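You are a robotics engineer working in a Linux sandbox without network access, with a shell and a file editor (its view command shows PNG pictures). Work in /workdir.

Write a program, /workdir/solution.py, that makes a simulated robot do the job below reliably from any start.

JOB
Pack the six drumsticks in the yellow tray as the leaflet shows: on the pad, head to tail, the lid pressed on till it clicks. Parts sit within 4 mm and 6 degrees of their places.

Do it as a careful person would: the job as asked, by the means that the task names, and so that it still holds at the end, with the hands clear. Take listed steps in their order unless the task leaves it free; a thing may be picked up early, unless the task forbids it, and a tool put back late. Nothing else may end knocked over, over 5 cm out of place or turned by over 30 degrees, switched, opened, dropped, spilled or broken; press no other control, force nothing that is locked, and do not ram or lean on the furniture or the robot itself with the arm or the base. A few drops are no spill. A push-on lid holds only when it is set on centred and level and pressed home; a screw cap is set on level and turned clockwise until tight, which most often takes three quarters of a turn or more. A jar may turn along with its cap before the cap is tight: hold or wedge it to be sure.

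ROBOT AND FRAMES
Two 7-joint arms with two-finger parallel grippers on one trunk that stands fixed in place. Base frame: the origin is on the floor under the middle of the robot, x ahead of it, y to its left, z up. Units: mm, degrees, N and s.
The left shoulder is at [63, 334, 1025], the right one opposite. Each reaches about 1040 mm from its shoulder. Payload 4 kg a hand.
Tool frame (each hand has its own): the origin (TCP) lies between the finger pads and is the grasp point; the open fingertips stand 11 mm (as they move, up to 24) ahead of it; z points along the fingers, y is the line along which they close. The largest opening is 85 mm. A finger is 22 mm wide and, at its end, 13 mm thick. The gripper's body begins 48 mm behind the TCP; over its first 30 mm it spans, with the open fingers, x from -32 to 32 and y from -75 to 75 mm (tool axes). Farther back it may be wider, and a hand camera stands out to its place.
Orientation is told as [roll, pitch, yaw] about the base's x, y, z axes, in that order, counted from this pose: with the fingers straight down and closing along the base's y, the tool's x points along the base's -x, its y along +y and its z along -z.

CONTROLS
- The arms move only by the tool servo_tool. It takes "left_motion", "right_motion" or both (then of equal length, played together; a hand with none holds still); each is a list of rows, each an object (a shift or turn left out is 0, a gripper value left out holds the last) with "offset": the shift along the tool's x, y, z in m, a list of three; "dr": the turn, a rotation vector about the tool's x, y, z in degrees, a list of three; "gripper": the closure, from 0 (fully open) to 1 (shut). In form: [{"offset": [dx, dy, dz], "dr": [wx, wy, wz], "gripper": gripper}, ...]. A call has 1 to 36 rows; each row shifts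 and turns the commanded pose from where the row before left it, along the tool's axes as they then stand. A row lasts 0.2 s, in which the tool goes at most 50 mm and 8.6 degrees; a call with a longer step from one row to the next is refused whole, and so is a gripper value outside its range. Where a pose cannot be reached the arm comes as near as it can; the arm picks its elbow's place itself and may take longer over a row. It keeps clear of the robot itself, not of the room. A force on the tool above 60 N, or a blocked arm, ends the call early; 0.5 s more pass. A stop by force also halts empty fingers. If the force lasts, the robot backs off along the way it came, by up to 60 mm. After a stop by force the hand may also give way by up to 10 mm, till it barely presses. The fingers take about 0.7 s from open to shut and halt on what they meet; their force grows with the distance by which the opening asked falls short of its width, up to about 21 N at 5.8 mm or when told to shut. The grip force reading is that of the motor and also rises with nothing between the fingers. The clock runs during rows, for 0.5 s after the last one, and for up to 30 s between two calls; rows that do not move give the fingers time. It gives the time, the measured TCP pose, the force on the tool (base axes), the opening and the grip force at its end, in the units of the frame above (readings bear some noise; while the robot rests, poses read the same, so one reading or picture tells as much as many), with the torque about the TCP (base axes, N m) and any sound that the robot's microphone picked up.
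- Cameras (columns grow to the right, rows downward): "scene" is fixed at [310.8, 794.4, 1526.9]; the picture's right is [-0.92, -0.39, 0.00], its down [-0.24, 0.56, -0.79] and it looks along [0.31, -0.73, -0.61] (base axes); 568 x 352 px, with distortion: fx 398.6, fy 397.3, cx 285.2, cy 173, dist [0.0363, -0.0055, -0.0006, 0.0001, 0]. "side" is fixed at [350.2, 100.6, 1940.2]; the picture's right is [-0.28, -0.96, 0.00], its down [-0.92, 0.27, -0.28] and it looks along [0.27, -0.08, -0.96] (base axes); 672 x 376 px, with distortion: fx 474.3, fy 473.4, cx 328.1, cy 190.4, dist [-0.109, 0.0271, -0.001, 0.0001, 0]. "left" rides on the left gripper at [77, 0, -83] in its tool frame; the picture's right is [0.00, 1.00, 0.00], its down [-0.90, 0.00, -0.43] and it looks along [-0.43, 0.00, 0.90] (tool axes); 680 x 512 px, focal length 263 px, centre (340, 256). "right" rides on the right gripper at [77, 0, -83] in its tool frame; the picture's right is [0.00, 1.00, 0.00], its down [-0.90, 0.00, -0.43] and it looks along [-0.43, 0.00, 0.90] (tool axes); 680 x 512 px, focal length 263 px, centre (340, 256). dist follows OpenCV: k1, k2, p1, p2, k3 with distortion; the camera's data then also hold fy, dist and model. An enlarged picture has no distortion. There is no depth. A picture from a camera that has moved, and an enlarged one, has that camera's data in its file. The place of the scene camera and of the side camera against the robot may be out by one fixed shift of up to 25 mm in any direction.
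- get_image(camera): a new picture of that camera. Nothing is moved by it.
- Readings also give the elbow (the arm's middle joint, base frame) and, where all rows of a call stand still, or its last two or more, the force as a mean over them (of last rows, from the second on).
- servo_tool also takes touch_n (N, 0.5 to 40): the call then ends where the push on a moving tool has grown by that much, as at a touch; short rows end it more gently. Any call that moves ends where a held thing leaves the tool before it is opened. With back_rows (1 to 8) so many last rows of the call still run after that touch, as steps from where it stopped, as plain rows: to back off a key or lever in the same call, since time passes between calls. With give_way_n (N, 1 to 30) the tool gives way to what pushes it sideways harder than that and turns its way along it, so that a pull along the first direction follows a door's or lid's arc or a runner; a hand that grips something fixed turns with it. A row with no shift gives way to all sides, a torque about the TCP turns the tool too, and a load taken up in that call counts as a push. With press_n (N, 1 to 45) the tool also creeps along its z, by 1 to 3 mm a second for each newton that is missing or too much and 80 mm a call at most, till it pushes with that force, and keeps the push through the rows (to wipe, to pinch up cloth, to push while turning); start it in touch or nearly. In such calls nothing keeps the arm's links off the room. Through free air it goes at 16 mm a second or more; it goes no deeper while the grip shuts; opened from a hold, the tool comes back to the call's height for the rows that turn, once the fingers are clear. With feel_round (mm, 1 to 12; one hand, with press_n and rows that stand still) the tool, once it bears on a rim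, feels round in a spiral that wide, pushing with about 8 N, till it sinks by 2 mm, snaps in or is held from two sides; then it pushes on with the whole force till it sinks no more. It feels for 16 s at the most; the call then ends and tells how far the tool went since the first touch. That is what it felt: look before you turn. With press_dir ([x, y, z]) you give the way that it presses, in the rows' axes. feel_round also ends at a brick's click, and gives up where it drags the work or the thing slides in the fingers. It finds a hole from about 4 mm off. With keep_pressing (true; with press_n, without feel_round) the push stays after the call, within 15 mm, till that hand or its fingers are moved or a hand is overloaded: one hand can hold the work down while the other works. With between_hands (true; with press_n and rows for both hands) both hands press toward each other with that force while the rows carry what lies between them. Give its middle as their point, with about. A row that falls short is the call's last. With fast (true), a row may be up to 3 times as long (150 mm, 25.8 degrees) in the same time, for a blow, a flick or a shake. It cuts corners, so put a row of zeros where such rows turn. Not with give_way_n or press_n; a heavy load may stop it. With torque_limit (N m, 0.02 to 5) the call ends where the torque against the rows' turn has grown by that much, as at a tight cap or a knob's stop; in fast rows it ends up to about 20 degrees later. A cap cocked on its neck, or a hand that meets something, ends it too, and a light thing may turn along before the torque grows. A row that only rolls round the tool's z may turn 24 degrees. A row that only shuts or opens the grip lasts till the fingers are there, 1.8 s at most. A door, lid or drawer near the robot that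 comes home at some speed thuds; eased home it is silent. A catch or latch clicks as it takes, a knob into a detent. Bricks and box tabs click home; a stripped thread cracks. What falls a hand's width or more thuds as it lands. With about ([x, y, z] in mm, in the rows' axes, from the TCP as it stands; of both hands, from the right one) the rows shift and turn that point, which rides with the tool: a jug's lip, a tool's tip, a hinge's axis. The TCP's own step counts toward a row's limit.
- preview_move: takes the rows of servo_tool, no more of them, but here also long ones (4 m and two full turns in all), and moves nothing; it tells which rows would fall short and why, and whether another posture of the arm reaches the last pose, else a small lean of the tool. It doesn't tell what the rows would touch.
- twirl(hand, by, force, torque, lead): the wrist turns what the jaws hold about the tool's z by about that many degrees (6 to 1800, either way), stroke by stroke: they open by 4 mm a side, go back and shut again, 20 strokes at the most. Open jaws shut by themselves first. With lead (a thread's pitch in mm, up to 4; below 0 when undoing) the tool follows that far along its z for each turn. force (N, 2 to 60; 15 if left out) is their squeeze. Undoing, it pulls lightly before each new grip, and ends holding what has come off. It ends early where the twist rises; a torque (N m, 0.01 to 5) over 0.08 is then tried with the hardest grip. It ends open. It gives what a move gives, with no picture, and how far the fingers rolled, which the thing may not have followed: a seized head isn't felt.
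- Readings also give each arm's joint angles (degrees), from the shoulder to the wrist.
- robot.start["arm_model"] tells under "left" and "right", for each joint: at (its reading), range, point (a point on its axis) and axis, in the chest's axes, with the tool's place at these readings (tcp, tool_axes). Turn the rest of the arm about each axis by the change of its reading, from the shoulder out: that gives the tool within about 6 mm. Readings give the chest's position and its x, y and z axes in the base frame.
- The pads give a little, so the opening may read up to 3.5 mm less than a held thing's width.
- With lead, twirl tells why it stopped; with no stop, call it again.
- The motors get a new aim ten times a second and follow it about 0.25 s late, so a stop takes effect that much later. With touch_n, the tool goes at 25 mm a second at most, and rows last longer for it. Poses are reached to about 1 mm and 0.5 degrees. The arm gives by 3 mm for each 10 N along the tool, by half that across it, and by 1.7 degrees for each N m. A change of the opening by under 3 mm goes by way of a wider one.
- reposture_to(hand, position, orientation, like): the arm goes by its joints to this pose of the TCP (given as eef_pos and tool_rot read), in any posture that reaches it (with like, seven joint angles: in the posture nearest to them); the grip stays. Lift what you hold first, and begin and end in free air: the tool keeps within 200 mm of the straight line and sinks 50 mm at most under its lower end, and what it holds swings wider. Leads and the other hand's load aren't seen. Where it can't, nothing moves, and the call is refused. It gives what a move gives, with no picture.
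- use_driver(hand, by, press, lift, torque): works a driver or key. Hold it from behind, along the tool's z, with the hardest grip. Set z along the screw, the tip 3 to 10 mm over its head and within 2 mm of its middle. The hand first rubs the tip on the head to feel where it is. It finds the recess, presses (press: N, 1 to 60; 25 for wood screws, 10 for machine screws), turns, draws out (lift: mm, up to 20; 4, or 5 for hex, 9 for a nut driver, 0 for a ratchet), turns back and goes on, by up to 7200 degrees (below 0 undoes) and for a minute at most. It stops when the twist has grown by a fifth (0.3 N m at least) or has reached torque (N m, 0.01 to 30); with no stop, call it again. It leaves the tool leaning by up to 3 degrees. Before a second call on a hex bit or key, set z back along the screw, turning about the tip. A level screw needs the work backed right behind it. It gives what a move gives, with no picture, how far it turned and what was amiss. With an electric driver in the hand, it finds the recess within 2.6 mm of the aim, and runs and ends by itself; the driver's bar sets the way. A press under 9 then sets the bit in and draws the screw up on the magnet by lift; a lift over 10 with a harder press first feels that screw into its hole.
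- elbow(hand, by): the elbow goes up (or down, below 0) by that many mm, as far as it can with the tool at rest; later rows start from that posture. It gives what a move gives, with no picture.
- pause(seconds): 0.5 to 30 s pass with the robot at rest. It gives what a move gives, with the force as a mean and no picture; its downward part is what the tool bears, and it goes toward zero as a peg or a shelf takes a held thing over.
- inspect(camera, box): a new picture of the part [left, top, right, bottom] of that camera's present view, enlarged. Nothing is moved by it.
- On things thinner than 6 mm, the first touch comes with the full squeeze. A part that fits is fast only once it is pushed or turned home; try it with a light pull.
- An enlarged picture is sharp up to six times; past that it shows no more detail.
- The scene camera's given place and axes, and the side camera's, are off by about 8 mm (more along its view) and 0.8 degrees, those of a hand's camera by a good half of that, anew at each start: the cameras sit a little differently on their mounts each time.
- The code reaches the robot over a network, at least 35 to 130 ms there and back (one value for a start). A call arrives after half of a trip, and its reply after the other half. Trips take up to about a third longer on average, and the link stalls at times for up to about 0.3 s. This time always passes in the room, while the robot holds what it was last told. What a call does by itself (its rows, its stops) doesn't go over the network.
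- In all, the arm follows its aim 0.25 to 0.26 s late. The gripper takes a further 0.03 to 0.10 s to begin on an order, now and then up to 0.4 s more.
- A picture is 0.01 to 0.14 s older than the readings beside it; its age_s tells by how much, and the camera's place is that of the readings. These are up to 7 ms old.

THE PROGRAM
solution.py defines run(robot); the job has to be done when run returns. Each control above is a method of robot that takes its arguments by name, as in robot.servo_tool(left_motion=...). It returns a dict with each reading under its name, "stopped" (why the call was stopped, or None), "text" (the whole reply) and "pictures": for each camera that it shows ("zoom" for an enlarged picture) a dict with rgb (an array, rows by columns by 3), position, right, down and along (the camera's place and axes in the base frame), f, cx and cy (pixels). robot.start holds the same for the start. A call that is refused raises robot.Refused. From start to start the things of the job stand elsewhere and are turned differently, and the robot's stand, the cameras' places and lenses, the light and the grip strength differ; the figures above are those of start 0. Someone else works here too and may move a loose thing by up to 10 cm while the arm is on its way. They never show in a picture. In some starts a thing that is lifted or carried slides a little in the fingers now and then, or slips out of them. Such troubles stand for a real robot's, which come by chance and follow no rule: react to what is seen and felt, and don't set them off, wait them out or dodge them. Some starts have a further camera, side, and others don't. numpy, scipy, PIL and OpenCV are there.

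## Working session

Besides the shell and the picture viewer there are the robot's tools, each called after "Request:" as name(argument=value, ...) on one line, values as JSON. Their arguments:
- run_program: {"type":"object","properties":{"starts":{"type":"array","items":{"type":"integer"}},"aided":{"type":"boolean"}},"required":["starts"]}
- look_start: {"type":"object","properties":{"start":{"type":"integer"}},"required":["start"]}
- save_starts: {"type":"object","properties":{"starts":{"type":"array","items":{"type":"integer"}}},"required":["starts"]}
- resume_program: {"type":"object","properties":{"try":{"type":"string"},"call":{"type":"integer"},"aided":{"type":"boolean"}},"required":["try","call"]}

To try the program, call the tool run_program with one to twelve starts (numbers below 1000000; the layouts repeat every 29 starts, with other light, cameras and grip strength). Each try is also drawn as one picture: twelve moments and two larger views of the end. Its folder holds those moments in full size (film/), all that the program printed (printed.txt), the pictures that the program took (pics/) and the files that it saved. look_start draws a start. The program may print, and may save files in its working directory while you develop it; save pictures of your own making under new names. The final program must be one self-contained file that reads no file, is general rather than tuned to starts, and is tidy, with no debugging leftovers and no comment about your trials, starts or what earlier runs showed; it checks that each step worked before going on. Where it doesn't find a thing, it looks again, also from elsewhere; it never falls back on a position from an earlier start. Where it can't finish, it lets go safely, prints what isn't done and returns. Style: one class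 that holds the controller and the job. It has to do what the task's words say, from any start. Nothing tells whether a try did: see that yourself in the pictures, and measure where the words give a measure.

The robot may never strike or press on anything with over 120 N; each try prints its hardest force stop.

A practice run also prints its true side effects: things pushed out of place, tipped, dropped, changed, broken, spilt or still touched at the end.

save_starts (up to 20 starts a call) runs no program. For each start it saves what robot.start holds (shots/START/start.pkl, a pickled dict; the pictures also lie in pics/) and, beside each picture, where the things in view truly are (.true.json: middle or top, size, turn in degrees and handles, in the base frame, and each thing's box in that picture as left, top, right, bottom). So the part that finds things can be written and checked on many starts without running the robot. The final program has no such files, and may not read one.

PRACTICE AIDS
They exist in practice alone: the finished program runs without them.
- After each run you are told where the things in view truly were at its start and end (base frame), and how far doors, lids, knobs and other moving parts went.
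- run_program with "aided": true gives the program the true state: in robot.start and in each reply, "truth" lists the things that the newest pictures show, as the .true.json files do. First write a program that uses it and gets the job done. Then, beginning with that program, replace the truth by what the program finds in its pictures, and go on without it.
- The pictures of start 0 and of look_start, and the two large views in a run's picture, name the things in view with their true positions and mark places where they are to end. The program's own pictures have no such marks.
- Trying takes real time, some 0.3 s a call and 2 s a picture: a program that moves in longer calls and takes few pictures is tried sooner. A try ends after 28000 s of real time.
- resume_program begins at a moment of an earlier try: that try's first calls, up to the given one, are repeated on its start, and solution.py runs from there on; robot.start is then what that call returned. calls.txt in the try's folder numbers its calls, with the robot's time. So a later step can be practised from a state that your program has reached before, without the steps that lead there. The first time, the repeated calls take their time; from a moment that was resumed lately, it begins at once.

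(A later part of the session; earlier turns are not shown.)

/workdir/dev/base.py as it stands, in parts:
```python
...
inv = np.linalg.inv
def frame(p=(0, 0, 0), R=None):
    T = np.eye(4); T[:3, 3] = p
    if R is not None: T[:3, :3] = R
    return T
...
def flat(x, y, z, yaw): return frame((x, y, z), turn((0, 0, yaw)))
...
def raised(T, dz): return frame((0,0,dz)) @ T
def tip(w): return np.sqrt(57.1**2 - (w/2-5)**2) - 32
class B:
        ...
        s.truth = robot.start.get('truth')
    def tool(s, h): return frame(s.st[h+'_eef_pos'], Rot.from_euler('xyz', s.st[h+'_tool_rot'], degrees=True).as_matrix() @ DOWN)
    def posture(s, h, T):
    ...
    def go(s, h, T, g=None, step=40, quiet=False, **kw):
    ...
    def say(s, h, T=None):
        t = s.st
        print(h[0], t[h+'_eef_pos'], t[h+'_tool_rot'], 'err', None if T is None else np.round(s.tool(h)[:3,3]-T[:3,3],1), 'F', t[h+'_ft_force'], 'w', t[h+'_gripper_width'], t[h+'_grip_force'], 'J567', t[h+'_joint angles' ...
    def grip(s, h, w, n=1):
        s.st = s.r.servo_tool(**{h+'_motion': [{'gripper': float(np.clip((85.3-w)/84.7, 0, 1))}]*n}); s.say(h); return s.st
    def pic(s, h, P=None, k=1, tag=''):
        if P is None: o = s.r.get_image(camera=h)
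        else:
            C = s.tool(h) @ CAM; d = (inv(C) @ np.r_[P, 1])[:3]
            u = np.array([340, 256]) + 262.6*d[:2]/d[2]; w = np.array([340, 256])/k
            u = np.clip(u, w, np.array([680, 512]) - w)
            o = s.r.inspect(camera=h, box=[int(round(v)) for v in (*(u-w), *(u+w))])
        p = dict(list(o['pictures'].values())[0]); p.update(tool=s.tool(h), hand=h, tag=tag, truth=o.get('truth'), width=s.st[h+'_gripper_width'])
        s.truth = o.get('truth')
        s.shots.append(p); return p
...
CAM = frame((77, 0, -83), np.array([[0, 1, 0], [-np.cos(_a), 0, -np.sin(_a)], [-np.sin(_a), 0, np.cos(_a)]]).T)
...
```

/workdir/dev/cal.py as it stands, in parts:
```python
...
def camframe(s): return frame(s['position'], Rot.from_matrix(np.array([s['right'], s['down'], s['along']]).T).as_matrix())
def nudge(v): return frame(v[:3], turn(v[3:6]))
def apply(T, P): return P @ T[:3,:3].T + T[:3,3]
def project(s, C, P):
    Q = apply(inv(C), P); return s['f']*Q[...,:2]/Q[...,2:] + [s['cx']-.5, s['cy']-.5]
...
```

View /workdir/runs/008_start4/film.png

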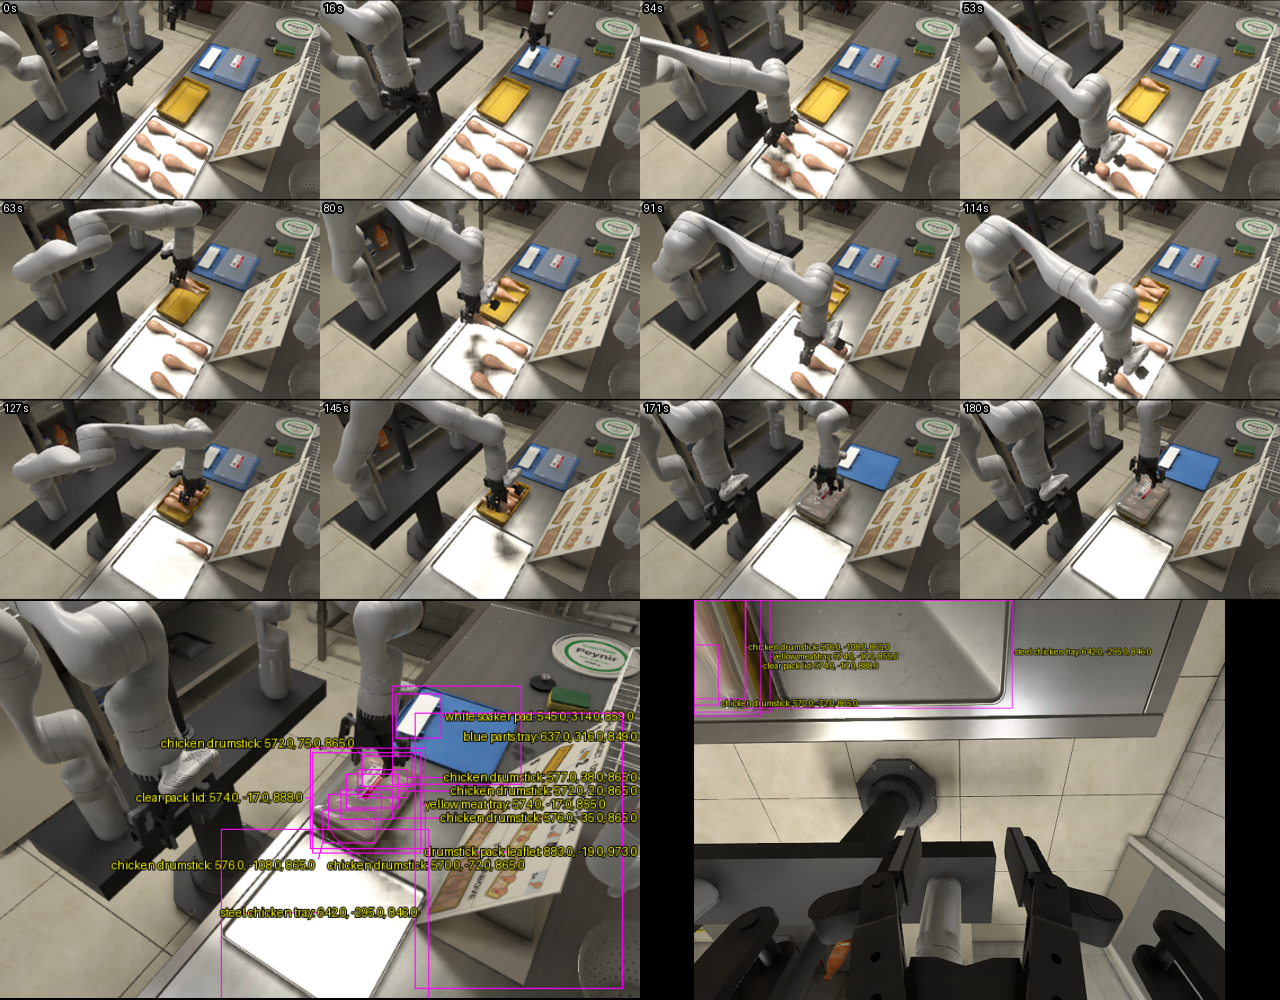

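```bash
cd /workdir; tail -22 runs/008_start0/calls.txt | cut -c1-170; cat > dev/t2.py <<'E'
def run(robot):
    b = B(robot); h='left'; b.say(h)
    for n in (6,10,14,18,24,32,40):
        b.st = robot.servo_tool(left_motion=[{}]*8, press_n=n); print(n); b.say(h)
        if 'heard' in b.st: print(b.st['text'][-400:])
    b.st = robot.pause(seconds=1); b.say(h)
    b.go(h, raised(b.tool(h),10), step=3); b.pic(h)
    print([t for t in b.truth if 'lid' in t['name'] or 'meat' in t['name']])
    b.go(h, raised(b.tool(h),-12), step=1, touch_n=4)
    b.grip(h,60); b.go(h, raised(b.tool(h),60))
E
cat dev/base.py dev/t2.py > solution.py
```

```text
145 179.2 s servo_tool
146 179.3 s get_image
147 183.5 s servo_tool
148 183.7 s get_image
149 185.5 s servo_tool
150 186.3 s servo_tool
151 187.1 s servo_tool
152 188.0 s servo_tool
153 188.8 s servo_tool
154 188.9 s get_image
155 193.0 s servo_tool
156 193.1 s get_image
157 194.1 s servo_tool
158 195.2 s servo_tool
159 196.2 s servo_tool
160 197.2 s servo_tool
161 198.2 s servo_tool
162 199.2 s servo_tool
163 199.3 s get_image
164 201.2 s servo_tool
165 202.9 s servo_tool
166 203.0 s get_image
```

Request:
resume_program(try="008_start0", call=156, aided=true)

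```text
start 0: the program ran to its end; ended at 212 s after 13 calls; force stops 0; side effects: none; picture: runs/009_start0/film.png
truly, at the start (base frame, mm): yellow meat tray middle [617.0, 26.0, 855.0], turned -38.0 degrees; white soaker pad middle [554.0, 358.0, 859.0], turned -88.0 degrees; chicken drumstick middle [576.0, -207.0, 862.0], turned 7.0 degrees; chicken drumstick middle [574.0, -295.0, 862.0], turned -12.0 degrees; chicken drumstick middle [578.0, -382.0, 862.0], turned 176.0 degrees; chicken drumstick middle [710.0, -209.0, 862.0], turned -174.0 degrees; chicken drumstick middle [708.0, -297.0, 862.0], turned 9.0 degrees; chicken drumstick middle [709.0, -384.0, 862.0], turned -6.0 degrees; clear pack lid middle [689.0, 363.0, 867.0], turned -88.0 degrees; steel chicken tray middle [642.0, -295.0, 846.0], turned -90.0 degrees
truly, at the end (base frame, mm): yellow meat tray middle [620.0, 24.0, 855.0], turned -38.0 degrees; white soaker pad middle [621.0, 24.0, 845.0], turned 142.0 degrees; chicken drumstick middle [662.0, -12.0, 865.0], turned 51.0 degrees; chicken drumstick middle [546.0, 77.0, 865.0], turned 51.0 degrees; chicken drumstick middle [604.0, 33.0, 865.0], turned 52.0 degrees; chicken drumstick middle [695.0, -30.0, 865.0], turned -128.0 degrees; chicken drumstick middle [578.0, 60.0, 865.0], turned -128.0 degrees; chicken drumstick middle [636.0, 14.0, 865.0], turned -128.0 degrees; clear pack lid middle [620.0, 24.0, 887.0], turned 142.0 degrees; drumstick pack leaflet middle [882.0, -10.0, 973.0], turned -90.0 degrees; steel chicken tray middle [642.0, -295.0, 846.0], turned -90.0 degrees; blue parts tray middle [639.0, 361.0, 849.0], turned -88.0 degrees
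truly, parts that move: bucket handle turns from 93 (shut) to -93 (open) degrees: 93 at the start, 93 to 93 on the way, 93 at the end
] err None F [-0.6, 1.4, 6.1] w 46.2 20.8 J567 [-16.5, 79.9, 18.0] [666.  79.   9.]   t 191.1
10
l [617.0, 25.7, 921.3] [-0.3, 0.4, 141.9] err None F [0.2, -0.5, 11.5] w 46.2 21.0 J567 [-16.5, 79.4, 18.0] [665.  78.   9.]   t 193.3
14
l [617.1, 25.6, 921.2] [-0.3, 0.6, 141.9] err None F [-0.9, 1.3, 14.8] w 46.2 20.7 J567 [-16.5, 79.1, 18.1] [664.  78.   9.]   t 195.6
18
l [617.4, 25.3, 921.0] [-0.3, 0.8, 141.9] err None F [-2.2, 2.0, 16.9] w 46.2 20.6 J567 [-16.5, 78.7, 18.1] [663.  77.   9.]   t 197.8
24
l [618.0, 25.4, 917.6] [-0.1, 0.9, 141.9] err None F [-2.7, 1.4, 25.1] w 46.2 20.7 J567 [-16.6, 78.1, 18.3] [662.  77.  10.]  {'heard': 'snap'} t 200.0
_mean force: [-0.04, 0.02, 0.11]
right_torque: [0.01, -0.03, -0.02]
right_gripper_width: 51.9
right_grip_force: 0.2
right_joint angles: [-25.6, 11.0, -20.9, 94.4, 3.6, 75.2, 56.3]
right_elbow: [129.3, -368.6, 1439.1]
left joints allow a turn about the tool's z of: [180.0, -210.0]
chest position: [-0.4, -0.1, 1024.8]
chest axes: [[1.0, 0.0, 0.0006], [0.0, 1.0, 0.0], [-0.0006, 0.0, 1.0]]
heard: snap
32
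l [618.5, 25.0, 917.5] [-0.1, 1.0, 141.8] err None F [-2.2, 1.6, 31.3] w 46.2 20.6 J567 [-16.6, 78.0, 18.3] [662.  77.  10.]   t 202.2
40
l [619.1, 24.4, 917.5] [-0.1, 1.2, 141.8] err None F [-3.8, 2.5, 40.2] w 46.2 20.7 J567 [-16.6, 77.9, 18.3] [662.  76.  10.]   t 204.4
l [619.5, 24.2, 917.5] [-0.1, 1.2, 141.8] err None F [-4.1, 2.0, 40.0] w 46.2 20.6 J567 [-16.6, 77.9, 18.2] [663.  77.  10.]   t 206.1
l [620.0, 23.9, 917.5] [-0.1, 0.9, 141.8] err [  0.5  -0.3 -10. ] F [-3.0, 2.2, 27.8] w 46.2 20.9 J567 [-16.1, 78.5, 17.9] [665.  77.  10.]   t 207.7
[{'name': 'yellow meat tray', 'centre': [620.0, 24.0, 855.0], 'size': [242.0, 144.0, 30.0], 'yaw': -38.0, 'tilt': 0, 'foot_top_z': [840.0, 870.0]}, {'name': 'clear pack lid', 'centre': [620.0, 24.0, 886.0], 'size': [250.0, 152.0, 47.0], 'yaw': 142.0, 'tilt': 0, 'foot_top_z': [863.0, 910.0]}]
l [620.4, 23.6, 917.7] [0.0, 0.7, 141.8] err [ 0.4 -0.3 12.2] F [-1.1, 0.3, 1.8] w 46.2 20.9 J567 [-15.9, 78.9, 17.7] [666.  78.  10.] stopped in row 6 (left hand): the force on the tool changed by as much as was asked; the commanded pose now lies on the row's line, as far along as the tool got  t 209.7
l [620.4, 23.6, 916.6] [0.0, 0.7, 141.8] err None F [0.2, 0.4, 0.2] w 60.2 0.0 J567 [-15.9, 78.8, 17.8] [666.  78.  10.]   t 210.8
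l [618.4, 24.5, 975.6] [-0.1, 0.8, 141.8] err [-2.   0.9 -1. ] F [0.4, -0.2, -0.4] w 60.2 0.2 J567 [-15.1, 87.5, 16.5] [684.  86.  10.]   t 211.8
```

```bash
cd /workdir; df -h . | tail -1; ls runs/008_start0/pics | head -8; cat > dev/t2.py <<'E'
def run(robot):
    b = B(robot); h='left'; b.say(h)
    def rel(dz,n,**k):
        b.st = robot.servo_tool(left_motion=[{'offset':[0,0,dz/1000/n]}]*n, **k); b.say(h)
    def tr():
        b.pic(h); print([(t['centre'],t['foot_top_z']) for t in b.truth if 'lid' in t['name'] or 'meat' in t['name']])
    rel(-8,8); tr(); rel(12,12,touch_n=4)
    for n in (20,26):
        b.st = robot.servo_tool(left_motion=[{}]*8, press_n=n); print(n); b.say(h)
        if 'heard' in b.st: break
    tr()
    b.st = robot.servo_tool(left_motion=[{}]*6, press_n=1); b.say(h); tr()
    for i in range(4): rel(-3,3)
    tr()
    rel(16,16,touch_n=9)
    b.grip(h,60); b.go(h, raised(b.tool(h),80)); tr()
    b.go(h, frame((400,380,1120), b.tool(h)[:3,:3]))
    for h,s in (('left',1),('right',-1)):
        for like in ([0,15,0,75,0,90,s*-90],[0,15,0,75,0,90,180*s]):
            try:
                o = robot.reposture_to(hand=h, position=[400,s*380,1120], orientation=[0,0,0], like=like); b.st=o; b.say(h); print(o[h+'_joint angles'], o[h+'_elbow'])
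            except robot.Refused as e: print('refused',e)
    print(robot.preview_move(left_motion=[{'offset':[-0.5,0,0.1]},{'dr':[0,0,170]}])['text'])
    print(robot.preview_move(left_motion=[{'dr':[0,0,170]},{'dr':[0,0,170]}])['text'])
    print(robot.preview_move(left_motion=[{'dr':[0,0,-170]},{'dr':[0,0,-170]}])['text'])
E
cat dev/base.py dev/t2.py > solution.py; grep -E '^[lr] ' runs/008_start0/printed.txt | sed -E 's/^(.) (\[[^]]*\]) (\[[^]]*\]).*J567 (\[[^]]*\]) (\[[^]]*\]).*/\1 \2 \3 \4 \5/' | awk 'NR%4==0'
```

```text
/dev/vda        252G  1.9G   80G   3% /
000_left.json
000_left.png
000_right.json
000_right.png
000_scene.json
000_scene.png
000_side.json
000_side.png
l [554.7, 357.5, 876.3] [0.5, 0.1, -87.8] [-34.4, 61.3, -59.7] [518.  53. -89.]
l [616.3, 26.0, 868.6] [0.1, 0.0, 142.1] [-14.8, 72.4, 17.5] [652.  71.   9.]
r [543.4, -288.9, 879.3] [-0.1, 0.1, -12.2] [40.2, 64.2, 129.6] [513.  54. 163.]
r [525.1, 56.9, 893.7] [0.2, 0.4, 51.9] [-14.2, 71.9, -159.0] [ 633.   71. -168.]
r [608.5, -384.3, 879.2] [0.1, 0.3, 176.1] [8.2, 60.7, -4.3] [573.  60.   2.]
r [582.6, 11.0, 883.1] [-0.1, -0.3, 51.9] [-13.9, 72.1, -153.1] [ 644.   71. -161.]
r [545.5, -210.6, 880.2] [-0.4, -0.2, -172.7] [9.7, 56.0, -14.4] [527.  55.  -6.]
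r [640.4, -33.5, 883.4] [0.3, -0.1, -127.9] [18.3, 78.2, 16.5] [673.  77.  25.]
r [677.4, -302.0, 879.2] [0.1, 0.0, -171.1] [11.5, 70.8, -0.3] [639.  70.   6.]
r [594.5, 85.6, 890.7] [0.2, -0.4, 51.9] [-13.7, 83.6, -160.7] [ 698.   83. -166.]
r [678.1, -380.7, 880.0] [-0.1, -5.1, 174.2] [7.3, 80.7, -4.7] [668.  80.  -1.]
r [651.5, 40.9, 891.0] [-0.1, -5.1, 52.2] [-14.6, 78.3, -153.8] [ 694.   77. -159.]
r [741.0, -206.1, 879.5] [0.0, 9.9, -174.0] [9.4, 63.7, -9.3] [659.  63.  -5.]
r [709.1, -4.1, 894.1] [0.0, 9.9, -127.7] [11.9, 75.5, 22.8] [701.  75.  28.]
l [690.0, 361.8, 957.1] [-0.1, 0.1, -87.8] [-35.3, 89.4, -72.6] [676.  84. -89.]
l [617.6, 26.7, 977.5] [0.4, -0.2, 141.9] [-16.7, 89.9, 17.0] [688.  89.  10.]
l [616.6, 26.0, 921.9] [-0.1, 0.1, 142.0] [-17.8, 80.3, 18.5] [666.  79.   9.]
l [616.7, 25.5, 921.6] [-0.1, 0.6, 142.0] [-17.8, 79.2, 18.7] [664.  78.   9.]
```

Request:
resume_program(try="008_start0", call=156, aided=true)

```text
start 0: the program ran to its end; ended at 269 s after 25 calls; force stops 0; side effects: none; picture: runs/010_start0/film.png
truly, at the start (base frame, mm): yellow meat tray middle [617.0, 26.0, 855.0], turned -38.0 degrees; white soaker pad middle [554.0, 358.0, 859.0], turned -88.0 degrees; chicken drumstick middle [576.0, -207.0, 862.0], turned 7.0 degrees; chicken drumstick middle [574.0, -295.0, 862.0], turned -12.0 degrees; chicken drumstick middle [578.0, -382.0, 862.0], turned 176.0 degrees; chicken drumstick middle [710.0, -209.0, 862.0], turned -174.0 degrees; chicken drumstick middle [708.0, -297.0, 862.0], turned 9.0 degrees; chicken drumstick middle [709.0, -384.0, 862.0], turned -6.0 degrees; clear pack lid middle [689.0, 363.0, 867.0], turned -88.0 degrees; steel chicken tray middle [642.0, -295.0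, 846.0], turned -90.0 degrees
truly, at the end (base frame, mm): yellow meat tray middle [617.0, 26.0, 855.0], turned -38.0 degrees; white soaker pad middle [617.0, 26.0, 845.0], turned 142.0 degrees; chicken drumstick middle [659.0, -10.0, 865.0], turned 51.0 degrees; chicken drumstick middle [543.0, 80.0, 865.0], turned 52.0 degrees; chicken drumstick middle [600.0, 35.0, 865.0], turned 52.0 degrees; chicken drumstick middle [692.0, -27.0, 865.0], turned -127.0 degrees; chicken drumstick middle [575.0, 62.0, 865.0], turned -128.0 degrees; chicken drumstick middle [633.0, 17.0, 865.0], turned -128.0 degrees; clear pack lid middle [617.0, 26.0, 887.0], turned 142.0 degrees; blue parts tray middle [639.0, 361.0, 849.0], turned -88.0 degrees; steel chicken tray middle [642.0, -295.0, 846.0], turned -90.0 degrees
 9.]   t 202.0
l [616.4, 25.7, 921.3] [-0.3, 0.1, 142.0] err None F [0.8, -0.2, -4.7] w 45.8 20.6 J567 [-16.0, 79.8, 17.5] [666.  79.   9.]   t 203.2
l [615.9, 24.4, 925.4] [-0.3, 0.1, 142.0] err None F [-0.3, -0.1, -5.7] w 45.8 20.5 J567 [-15.9, 80.4, 17.4] [667.  79.   9.]   t 204.5
l [615.7, 25.2, 930.7] [-0.3, 0.1, 142.0] err None F [0.1, 0.1, -5.2] w 45.8 20.8 J567 [-15.8, 81.1, 17.3] [669.  80.   9.]   t 205.7
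[([616.0, 26.0, 868.0], [852.0, 884.0]), ([616.0, 26.0, 900.0], [875.0, 924.0])]
l [616.9, 26.0, 918.0] [-0.1, 0.3, 142.0] err None F [0.0, -0.4, -4.0] w 45.8 20.1 J567 [-15.9, 79.0, 17.7] [664.  78.   9.] stopped in row 16 (left hand): the force on the tool changed by as much as was asked; the commanded pose now lies on the row's line, as far along as the tool got  t 210.0
l [617.1, 25.9, 918.4] [-0.4, -0.1, 142.0] err None F [-0.4, -0.3, -0.9] w 59.9 0.0 J567 [-15.7, 79.8, 17.5] [667.  79.   9.]   t 211.0
l [617.8, 26.4, 996.7] [-0.4, -0.1, 142.0] err [ 0.7  0.5 -1.7] F [0.1, 0.0, 0.0] w 59.9 0.0 J567 [-14.9, 92.6, 15.7] [695.  92.   9.]   t 212.0
[([617.0, 26.0, 855.0], [840.0, 870.0]), ([617.0, 26.0, 887.0], [863.0, 910.0])]
l [397.9, 380.4, 1120.5] [-0.3, -0.1, 142.0] err [-2.1  0.4  0.5] F [0.8, 0.4, -0.1] w 59.9 0.1 J567 [-1.2, 87.1, 48.5] [529.  87.  46.]   t 215.3
l [400.0, 379.7, 1119.8] [0.2, -0.1, 0.0] err None F [-0.1, -0.5, -0.5] w 59.9 0.0 J567 [-3.5, 87.3, -166.2] [ 530.   87. -172.]   t 226.9
[43.5, 4.4, 57.2, 90.2, -3.5, 87.3, -166.2] [93.0, 311.2, 1444.0]
l [399.9, 380.0, 1119.7] [0.1, 0.3, -0.1] err None F [-0.3, -0.2, -0.4] w 59.9 0.0 J567 [11.8, 88.7, 175.5] [ 531.   87. -172.]   t 244.8
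[-64.3, 12.6, -69.0, 87.1, 11.8, 88.7, 175.5] [86.4, 407.9, 1435.7]
r [400.0, -379.9, 1119.9] [0.0, 0.0, -0.1] err None F [-1.1, -0.9, -0.7] w 51.8 0.0 J567 [22.7, 92.1, 162.2] [ 531.   87. -172.]   t 250.9
[-70.0, 22.8, -88.7, 87.2, 22.7, 92.1, 162.2] [103.7, -482.5, 1413.6]
r [400.1, -379.8, 1120.1] [0.1, 0.1, 0.2] err None F [0.2, -0.5, 0.0] w 51.8 0.0 J567 [0.2, 87.4, -171.5] [ 531.   87. -171.]   t 268.4
[-12.6, 4.2, -4.3, 88.5, 0.2, 87.4, -171.5] [90.8, -341.6, 1444.5]
left hand would fall short: row 1, 2 (row 1: joint 7 at its end (1 is at the shoulder); short by 203.0 mm and 0.0 degrees; no clear posture reaches the last pose from here)
left hand would fall short: row 1, 2 (row 1: joint 6, 7 at its end (1 is at the shoulder); short by 2.0 mm and 119.0 degrees; another posture of the arm reaches the last pose)
every row is in reach
```

```bash
cd /workdir; cat > dev/t3.py <<'E'
from cal import *
np.set_printoptions(suppress=True,precision=2,linewidth=200)
mt=pickle.load(open('/workdir/dev/cal0.pkl','rb')); print(mt)
Ms=[]
for r in ('008_start0','008_start4','007_start0'):
    S=pickle.load(open('/workdir/runs/%s/shots.pkl'%r,'rb'))
    for h in ('left','right'):
        M=np.array([inv(CAM)@inv(s['tool'])@camframe(s) for s in S if s['hand']==h and s['f']<270])
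        if len(M):
            v=np.c_[M[:,:3,3]@CAM[:3,:3].T,Rot.from_matrix(M[:,:3,:3]).as_rotvec(degrees=True)]; print(r,h,len(M),v.mean(0),v.std(0))
S=pickle.load(open('/workdir/runs/008_start0/shots.pkl','rb'))
print(S[0]['f'],S[0]['cx'],S[0]['cy'])
s=[s for s in S if s['tag']=='lid gripped'][0]; C=camframe(s)@nudge(mt['left'])
g=np.mgrid[-30:30:.1,-60:60:.1]; P=np.stack([g[1],-g[0],47+0*g[0]],-1)
u=project(s,C,apply(flat(689,363,844,-88),P)).astype(np.float32)
im=cv2.remap(s['rgb'],u[...,0],u[...,1],cv2.INTER_CUBIC); cv2.imwrite('/workdir/view/a.png',im[...,::-1])
from scipy.signal import find_peaks
for x in (-47,-40,40,47):
    v=im[:,int((x+60)*10)-5:int((x+60)*10)+5].astype(float).mean(1); d=np.linalg.norm(v[6:]-v[:-6],axis=1); k,_=find_peaks(d,height=20,distance=10); print('x',x,30-(k+3)/10)
for y in (-18,17):
    v=im[int((30-y)*10)-5:int((30-y)*10)+5].astype(float).mean(0); d=np.linalg.norm(v[6:]-v[:-6],axis=1); k,_=find_peaks(d,height=20,distance=10); print('y',y,(k+3)/10-60)
ims=[]
for tag in ('pad hover','lid gripped','leg3 placed'):
    s=[s for s in S if s['tag']==tag][0]; C=CAM@nudge(mt[s['hand']]); w=s['width']; h=w/2; t=tip(w)
    im=np.clip((s['rgb'][...,::-1]/255.)**.6*255,0,255).astype(np.uint8).copy()
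    box=lambda xs,ys,zs:np.array([(x,y,z) for x in xs for y in ys for z in zs],float)
    for sg in (1,-1):
        for B_ in (box((-11,11),(sg*h,sg*(h+7)),(t,t-38)), box((-14,14),(sg*(h+5),sg*(h+17)),(t-22,t-45)), box((-20,20),(sg*(h-3),sg*(h+32)),(t-38,t-50)), np.r_[box((-20,20),(sg*(h-3),sg*(h+12)),(t-42,)),box((-20,20),(sg*5,sg*20),(-85,))], box((-20,20),(sg*40,sg*(h+36)),(-56,-90)),box((-32,32),(0,sg*35),(-74,-90))):
            cv2.polylines(im,[cv2.convexHull(project(s,C,B_).round().astype(np.int32))],True,(0,255,0),1)
    ims.append(im)
cv2.imwrite('/workdir/view/b.png',np.hstack(ims))
E
cd dev && python3 t3.py
```

```text
{'left': array([-0.19, -3.26,  0.52,  0.03,  0.65, -0.35]), 'right': array([-2.58, -2.35, 10.83, -0.06, -0.29,  0.43])}
008_start0 left 14 [ 0.24 -0.2  -0.41 -0.04 -0.03  0.01] [0.19 0.88 0.24 0.08 0.06 0.04]
008_start0 right 36 [-0.35  0.08  0.63 -0.04  0.02  0.02] [0.59 0.36 0.26 0.06 0.09 0.07]
008_start4 left 14 [ 0.33  1.01 -0.51 -0.03  0.02  0.05] [0.19 0.16 0.23 0.08 0.04 0.03]
008_start4 right 36 [-0.33 -0.08  0.95 -0.01 -0.01  0.04] [0.92 0.23 0.21 0.06 0.04 0.04]
007_start0 left 5 [-0.07 -0.06 -0.39 -0.03  0.01  0.01] [0.58 0.47 0.22 0.11 0.08 0.05]
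262.6 340.0 256.0
x -47 [ 21.5  20.5   8.7 -20.  -22.3]
x -40 [ 20.6   8.8   2.4   0.  -12.9 -15.2 -19.9 -22.1 -26.7]
x 40 [ 21.3   9.5   4.2 -11.7 -13.4 -14.9 -19.1 -28.7]
x 47 [ 21.4   9.7 -19. ]
y -18 [-57.7 -50.2  -8.2  52.3]
y 17 [-58.2 -50.1 -24.5 -22.1 -20.3 -18.5 -15.7 -13.4 -12.   -9.7  -8.6  -7.1  -3.8  -1.8   0.9   3.1   4.8   6.1   7.3  10.9  12.8  16.2  17.8  19.4  21.5  23.1  25.7  50.8]
```

View /workdir/view/b.png

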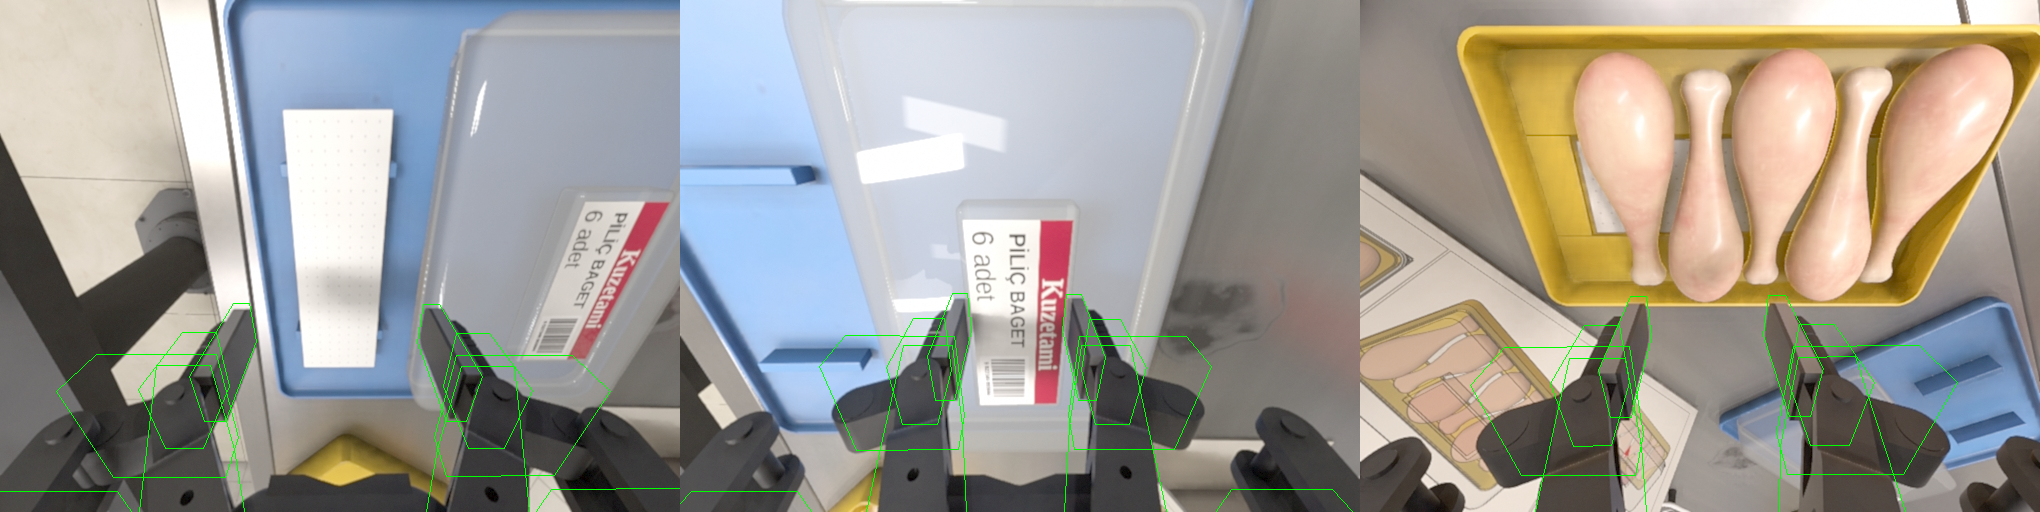

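```bash
cd /workdir; cat > dev/sol.py <<'E'
"""Packs six drumsticks head to tail on the pad in the yellow tray and presses the lid on.

All seeing is done with the two hand cameras: a thing is spotted by its colour in a top view and
then measured by fitting its outline to the edges in the picture. Lengths are in mm and angles in
degrees. A pose is a 4 x 4 matrix, in the base frame unless said otherwise. A thing's own frame
has its origin under its middle, z up and x along its length (a drumstick's towards its knob).
"""
from itertools import product
from types import SimpleNamespace as Record

import cv2
import numpy as np
from numpy.linalg import inv, norm
from scipy import ndimage
from scipy.interpolate import PchipInterpolator
from scipy.optimize import least_squares, linear_sum_assignment
from scipy.spatial.transform import Rotation


# ---------------------------------------------------------------------------------- geometry

def turn(vector):
    return Rotation.from_rotvec(np.array(vector, float), degrees=True).as_matrix()


def frame(position=(0, 0, 0), rotation=np.eye(3)):
    pose = np.zeros(np.broadcast_shapes(np.shape(position)[:-1], rotation.shape[:-2]) + (4, 4))
    pose[..., :3, :3], pose[..., :3, 3], pose[..., 3, 3] = rotation, position, 1
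    return pose


def flat(x, y, z, yaw):
    return frame((x, y, z), turn((0, 0, yaw)))


def nudge(step):
    """The pose given by a shift and a rotation vector."""
    return frame(step[:3], turn(step[3:]))


def gap(start, end):
    """The shift and rotation vector from one pose to another, in the axes of the first."""
    step = inv(start) @ end
    return np.r_[step[:3, 3], Rotation.from_matrix(step[:3, :3]).as_rotvec(degrees=True)]


def near(first, second, distance, angle=180):
    step = gap(first, second)
    return norm(step[:3]) <= distance and norm(step[3:]) <= angle


def raised(pose, height):
    return frame((0, 0, height)) @ pose


def moved(pose, points):
    return points @ np.swapaxes(pose[..., :3, :3], -1, -2) + pose[..., None, :3, 3]


def unit(vectors):
    return vectors / np.maximum(norm(vectors, axis=-1, keepdims=True), 1e-9)


def box(xs, ys, zs):
    return np.array(list(product(xs, ys, zs)), float)


def wrap(angle):
    return (angle + 180) % 360 - 180


def heading(vector):
    return np.degrees(np.arctan2(vector[..., 1], vector[..., 0]))


def pointing(yaw, lean):
    """Tool axes: fingers down, turned by yaw, then leant by a level rotation vector."""
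    return turn(np.asarray(lean) @ np.eye(3)[:2]) @ turn(np.multiply.outer(yaw, UP)) @ DOWN


def yaw_and_lean(pose):
    lean = unit(np.cross(-UP, pose[:3, 2])) * np.degrees(np.arccos(np.clip(-pose[2, 2], -1, 1)))
    return heading((turn(-lean) @ pose[:3, :3] @ DOWN)[:, 0]), lean[:2]


def fingertip(opening):
    """How far the fingertips stand ahead of the TCP."""
    return np.sqrt(57.1 ** 2 - (opening / 2 - 5) ** 2) - 32


def drumstick_skin():
    """Points and normals of a drumstick's surface, as a grid of rings along its length."""
    x, half_width, half_height, middle_y, middle_z = np.array([
        (-62.5, 0, 0, 0, 17.4), (-61.5, 7.2, 6.8, 0, 17.4), (-59, 12.2, 10.8, 0, 17.4),
        (-55, 16.1, 14.4, -0.2, 17.5), (-49, 19.9, 16.8, -0.5, 17.5), (-42, 22.3, 17.5, -0.8, 17.8),
        (-34, 22.9, 17.5, -0.8, 18.2), (-25, 22.4, 17.7, -0.8, 18.4), (-15, 20.4, 16.1, -0.8, 17.1),
        (-5, 17.2, 14.1, -0.4, 15.4), (5, 14.1, 11.8, 0, 13.9), (15, 11.5, 9.9, 0, 12.6),
        (25, 9.2, 8.4, 0, 11.4), (35, 8, 7.6, 0, 10.7), (43, 8.5, 7.8, 0, 10.3),
        (49, 10, 8.4, 0, 9.9), (54, 12.1, 9.7, 0, 9.6), (58, 11.1, 8.6, 0, 9.3),
        (61, 8.6, 6.4, 0, 9.1), (62.5, 0, 0, 0, 9)]).T
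    along, around = np.linspace(0, np.pi, 49)[1:-1, None], np.linspace(0, 2 * np.pi, 25)
    a, b, y, z = (PchipInterpolator(np.arccos(x / x[0]), values)(along)
                  for values in (half_width, half_height, middle_y, middle_z))
    cos, sin = np.cos(around), np.sin(around)
    points = np.dstack([x[0] * np.cos(along) + 0 * cos, y + a * cos, z + b * sin])
    ring = np.dstack([0 * a * cos, -a * sin, b * cos])
    return points, unit(np.cross(ring, np.gradient(points, axis=0)))


# --------------------------------------------------------------------------------- the robot

UP = np.array([0, 0, 1.0])
DOWN = np.diag([-1.0, 1.0, -1.0])
SIDES = {'left': 1, 'right': -1}
SHOULDER = np.array([60, 330, 1025.0])
UPPER_ARM, FOREARM, WRIST = 420.8, 314.3, 309.5
EASY_JOINTS = [0, 15, 0, 80, 0, 90, 0]
CAMERA = frame((77, 0, -83), turn((0, -25.47, 0)) @ turn((0, 0, 90)))
HAND_HULL = np.vstack([box((98,), (-22, 22), (-70, -105)), box((60,), (-22, 22), (-60,)),
                       box((-32, 32), (-75, 75), (-48,)), box((-45, 80), (-48, 48), (-170,))])

# -------------------------------------------------------------------------------- the things

TRAY = (241.7, 143.7, 30)
TRAY_FLOOR = 7
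PAD = (180, 56, 3)
LID = (250, 152, 47)
LABEL = (100, 40)
STRIPE = 11.7
SHANK_HEIGHT = 19
SKIN, SKIN_NORMALS = drumstick_skin()

# Each part's bounding box, the point where the fingers hold it, its width there, how far the
# fingertips go past that point, the opening they come with and the leans that the grasp allows.
PARTS = {
    'pad': Record(size=PAD, hold=(0, 0, 1.5), width=56, bite=3.5, opening=72,
                  pitches=range(-35, 36, 5), rolls=(0,)),
    'drumstick': Record(size=(125, 46, 36), hold=(-31, 0, 17.5), width=45.5, bite=4, opening=62,
                        pitches=range(-35, 36, 5), rolls=range(-15, 16, 5)),
    'lid': Record(size=LID, hold=(0, 0, 41), width=46, bite=5, opening=66,
                  pitches=range(-20, 21, 5), rolls=(-9, -6, -3, 0, 3, 6, 9)),
}

# The leaflet's steps, each with its place in the tray's frame: the pad, three drumsticks one
# way, three the other way between them, and the lid.
FILLING = [Record(kind='pad', place=flat(0, 0, 4, 0))] + [
    Record(kind='drumstick', place=flat(36.6 * (slot - 2.5), -2 * way, TRAY_FLOOR, 90 * way))
    for slot, way in ((0, 1), (2, 1), (4, 1), (1, -1), (3, -1), (5, -1))]
CLOSING = Record(kind='lid', place=flat(0, 0, 24, 0))

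LIFT = 60                # parts are carried this far over their places
CLOSE = 12               # the height of the last aim before a part goes in
TOLERANCE = (3.0, 4.5)   # a part farther than this from its place is set again

# Weights of a picture's channels (yellow, white, red, warm, bright) that fall off at an edge.
YELLOW_EDGE, WHITE_EDGE, RED_EDGE = np.eye(5)[:3]
SKIN_EDGE = np.array([0, 0.6, 1.5, 1.5, 0.5])
TRACE_STEP = 0.25

# How far a pose may be from its guess: along the thing's x, y, z and about them.
ROUGH = np.array([8, 8, 8, 3, 4, 7])
LYING = np.array([4, 4, 3, 2, 2.5, 4])
HELD = np.array([4, 1.5, 4, 1.5, 5, 3])
STANDING = np.array([3, 3, 0.7, 0.1, 0.1, 1.5])


class Packer:
    """The controller and the job."""

    def __init__(self, robot):
        self.robot, self.state = robot, robot.start
        self.random = np.random.default_rng(0)
        self.mount = {hand: np.eye(4) for hand in SIDES}   # each camera's error on its mount
        self.bias = {hand: np.eye(4) for hand in SIDES}    # from the tool's reading to the tool
        self.balance = {}
        self.parked = set()
        self.load = None
        self.clicked = False
        self.counter = self.tray = self.leaflet = None
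        self.loose = {kind: [] for kind in PARTS}
        self.packed = set()
        self.surveys = 0

    # ------------------------------------------------------------------------------ moving

    def call(self, control, **arguments):
        self.state = getattr(self.robot, control)(**arguments)
        self.clicked |= any(word in str(self.state.get('heard')) for word in ('snap', 'click'))
        return self.state

    def reading(self, hand):
        angles = Rotation.from_euler('xyz', self.state[f'{hand}_tool_rot'], degrees=True)
        return frame(self.state[f'{hand}_eef_pos'], angles.as_matrix() @ DOWN)

    def tool(self, hand):
        return self.reading(hand) @ self.bias[hand]

    def opening(self, hand):
        return self.state[f'{hand}_gripper_width']

    def grip(self, hand, opening):
        closure = float(np.clip((85.3 - opening) / 84.7, 0, 1))
        self.call('servo_tool', **{f'{hand}_motion': [{'gripper': closure}]})

    @staticmethod
    def posture(hand, poses):
        """With the elbow up: the wrist's distance and bearing, its bend and its roll."""
        fingers = poses[..., :3, 2]
        reach = poses[..., :3, 3] - WRIST * fingers - SHOULDER * (1, SIDES[hand], 1)
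        span, along = norm(reach, axis=-1, keepdims=True), unit(reach)
        cos = np.clip((span ** 2 + FOREARM ** 2 - UPPER_ARM ** 2) / (2 * span * FOREARM), -1, 1)
        forearm = cos * along - np.sqrt(1 - cos ** 2) * unit(UP - along[..., 2:] * along)
        hinge = np.einsum('...i,...ij->...j', np.cross(forearm, fingers), poses[..., :3, :3])
        return Record(span=span[..., 0], bearing=heading(reach),
                      bend=np.degrees(np.arccos((forearm * fingers).sum(-1))),
                      roll=np.degrees(np.arctan2(hinge[..., 0], -hinge[..., 1])))

    def strain(self, hand, poses):
        """0 for easy poses, 1 at the arm's limits and more beyond them."""
        arm = self.posture(hand, poses)
        return np.max([0 * arm.span, (arm.span - 695) / 32, (arm.bend - 100) / 13,
                       (45 - arm.bend) / 10, (np.abs(arm.roll) - 140) / 28], axis=0)

    def room(self, poses, points=HAND_HULL):
        """How far these points of the tool keep from the leaflet."""
        if self.leaflet is None:
            return np.full(poses.shape[:-2], np.inf)
        return moved(inv(self.leaflet) @ poses, points)[..., 2].min(-1)

    def effort(self, hand, poses):
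        """What it costs to go to these poses; infinite where the hand can't or mustn't."""
        strain, room = self.strain(hand, poses), self.room(poses)
        free = (room > 8) & (moved(poses, HAND_HULL)[..., 2].min(-1) > self.counter + 50)
        return np.where(free & (strain < 1), 12 * strain ** 2 + np.maximum(25 - room, 0), np.inf)

    @staticmethod
    def shares(distance, angle, stride):
        """The progress after each row of a move that starts and ends gently."""
        count = int(np.ceil(max(distance / stride, angle / 7.5, 1e-3)))
        steps = np.ones(count) if count < 3 else np.r_[0.5, np.ones(count - 1), 0.5]
        return np.cumsum(steps) / steps.sum()

    def route(self, hand, start, roll, goal, loaded):
        """Poses along a way to the goal that suits the wrist and keeps off the leaflet."""
        (yaw, lean), (end_yaw, end_lean) = yaw_and_lean(start), yaw_and_lean(goal)
        first, last = self.posture(hand, start), self.posture(hand, goal)
        swing = last.bearing - first.bearing + last.roll + SIDES[hand] * roll
        swing += wrap(end_yaw - yaw - swing)
        shift = goal[:3, 3] - start[:3, 3]
        angle = abs(swing) + norm(end_lean - lean)
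        hull = HAND_HULL
        if loaded:
            x, y, z = PARTS[loaded.kind].size
            corners = box((-x / 2, x / 2), (-y / 2, y / 2), (0, z))
            hull = np.vstack([hull, moved(loaded.held, corners)])
        ways = []
        for back, up in ((0, 0), (25, 10), (50, 20), (80, 35), (120, 50), (160, 70)):
            share = self.shares(norm(shift) + 2.5 * back, angle, 30 if loaded else 40)
            bow = np.outer(np.sin(np.pi * share), (-back, 0, up))
            if loaded:
                slant = gap(start, frame(rotation=turn(-swing * UP)) @ goal)[3:]
                axes = turn(np.outer(share * swing, UP)) @ start[:3, :3] @ turn(np.outer(share, slant))
            else:
                axes = pointing(yaw + share * swing, lean + np.outer(share, end_lean - lean))
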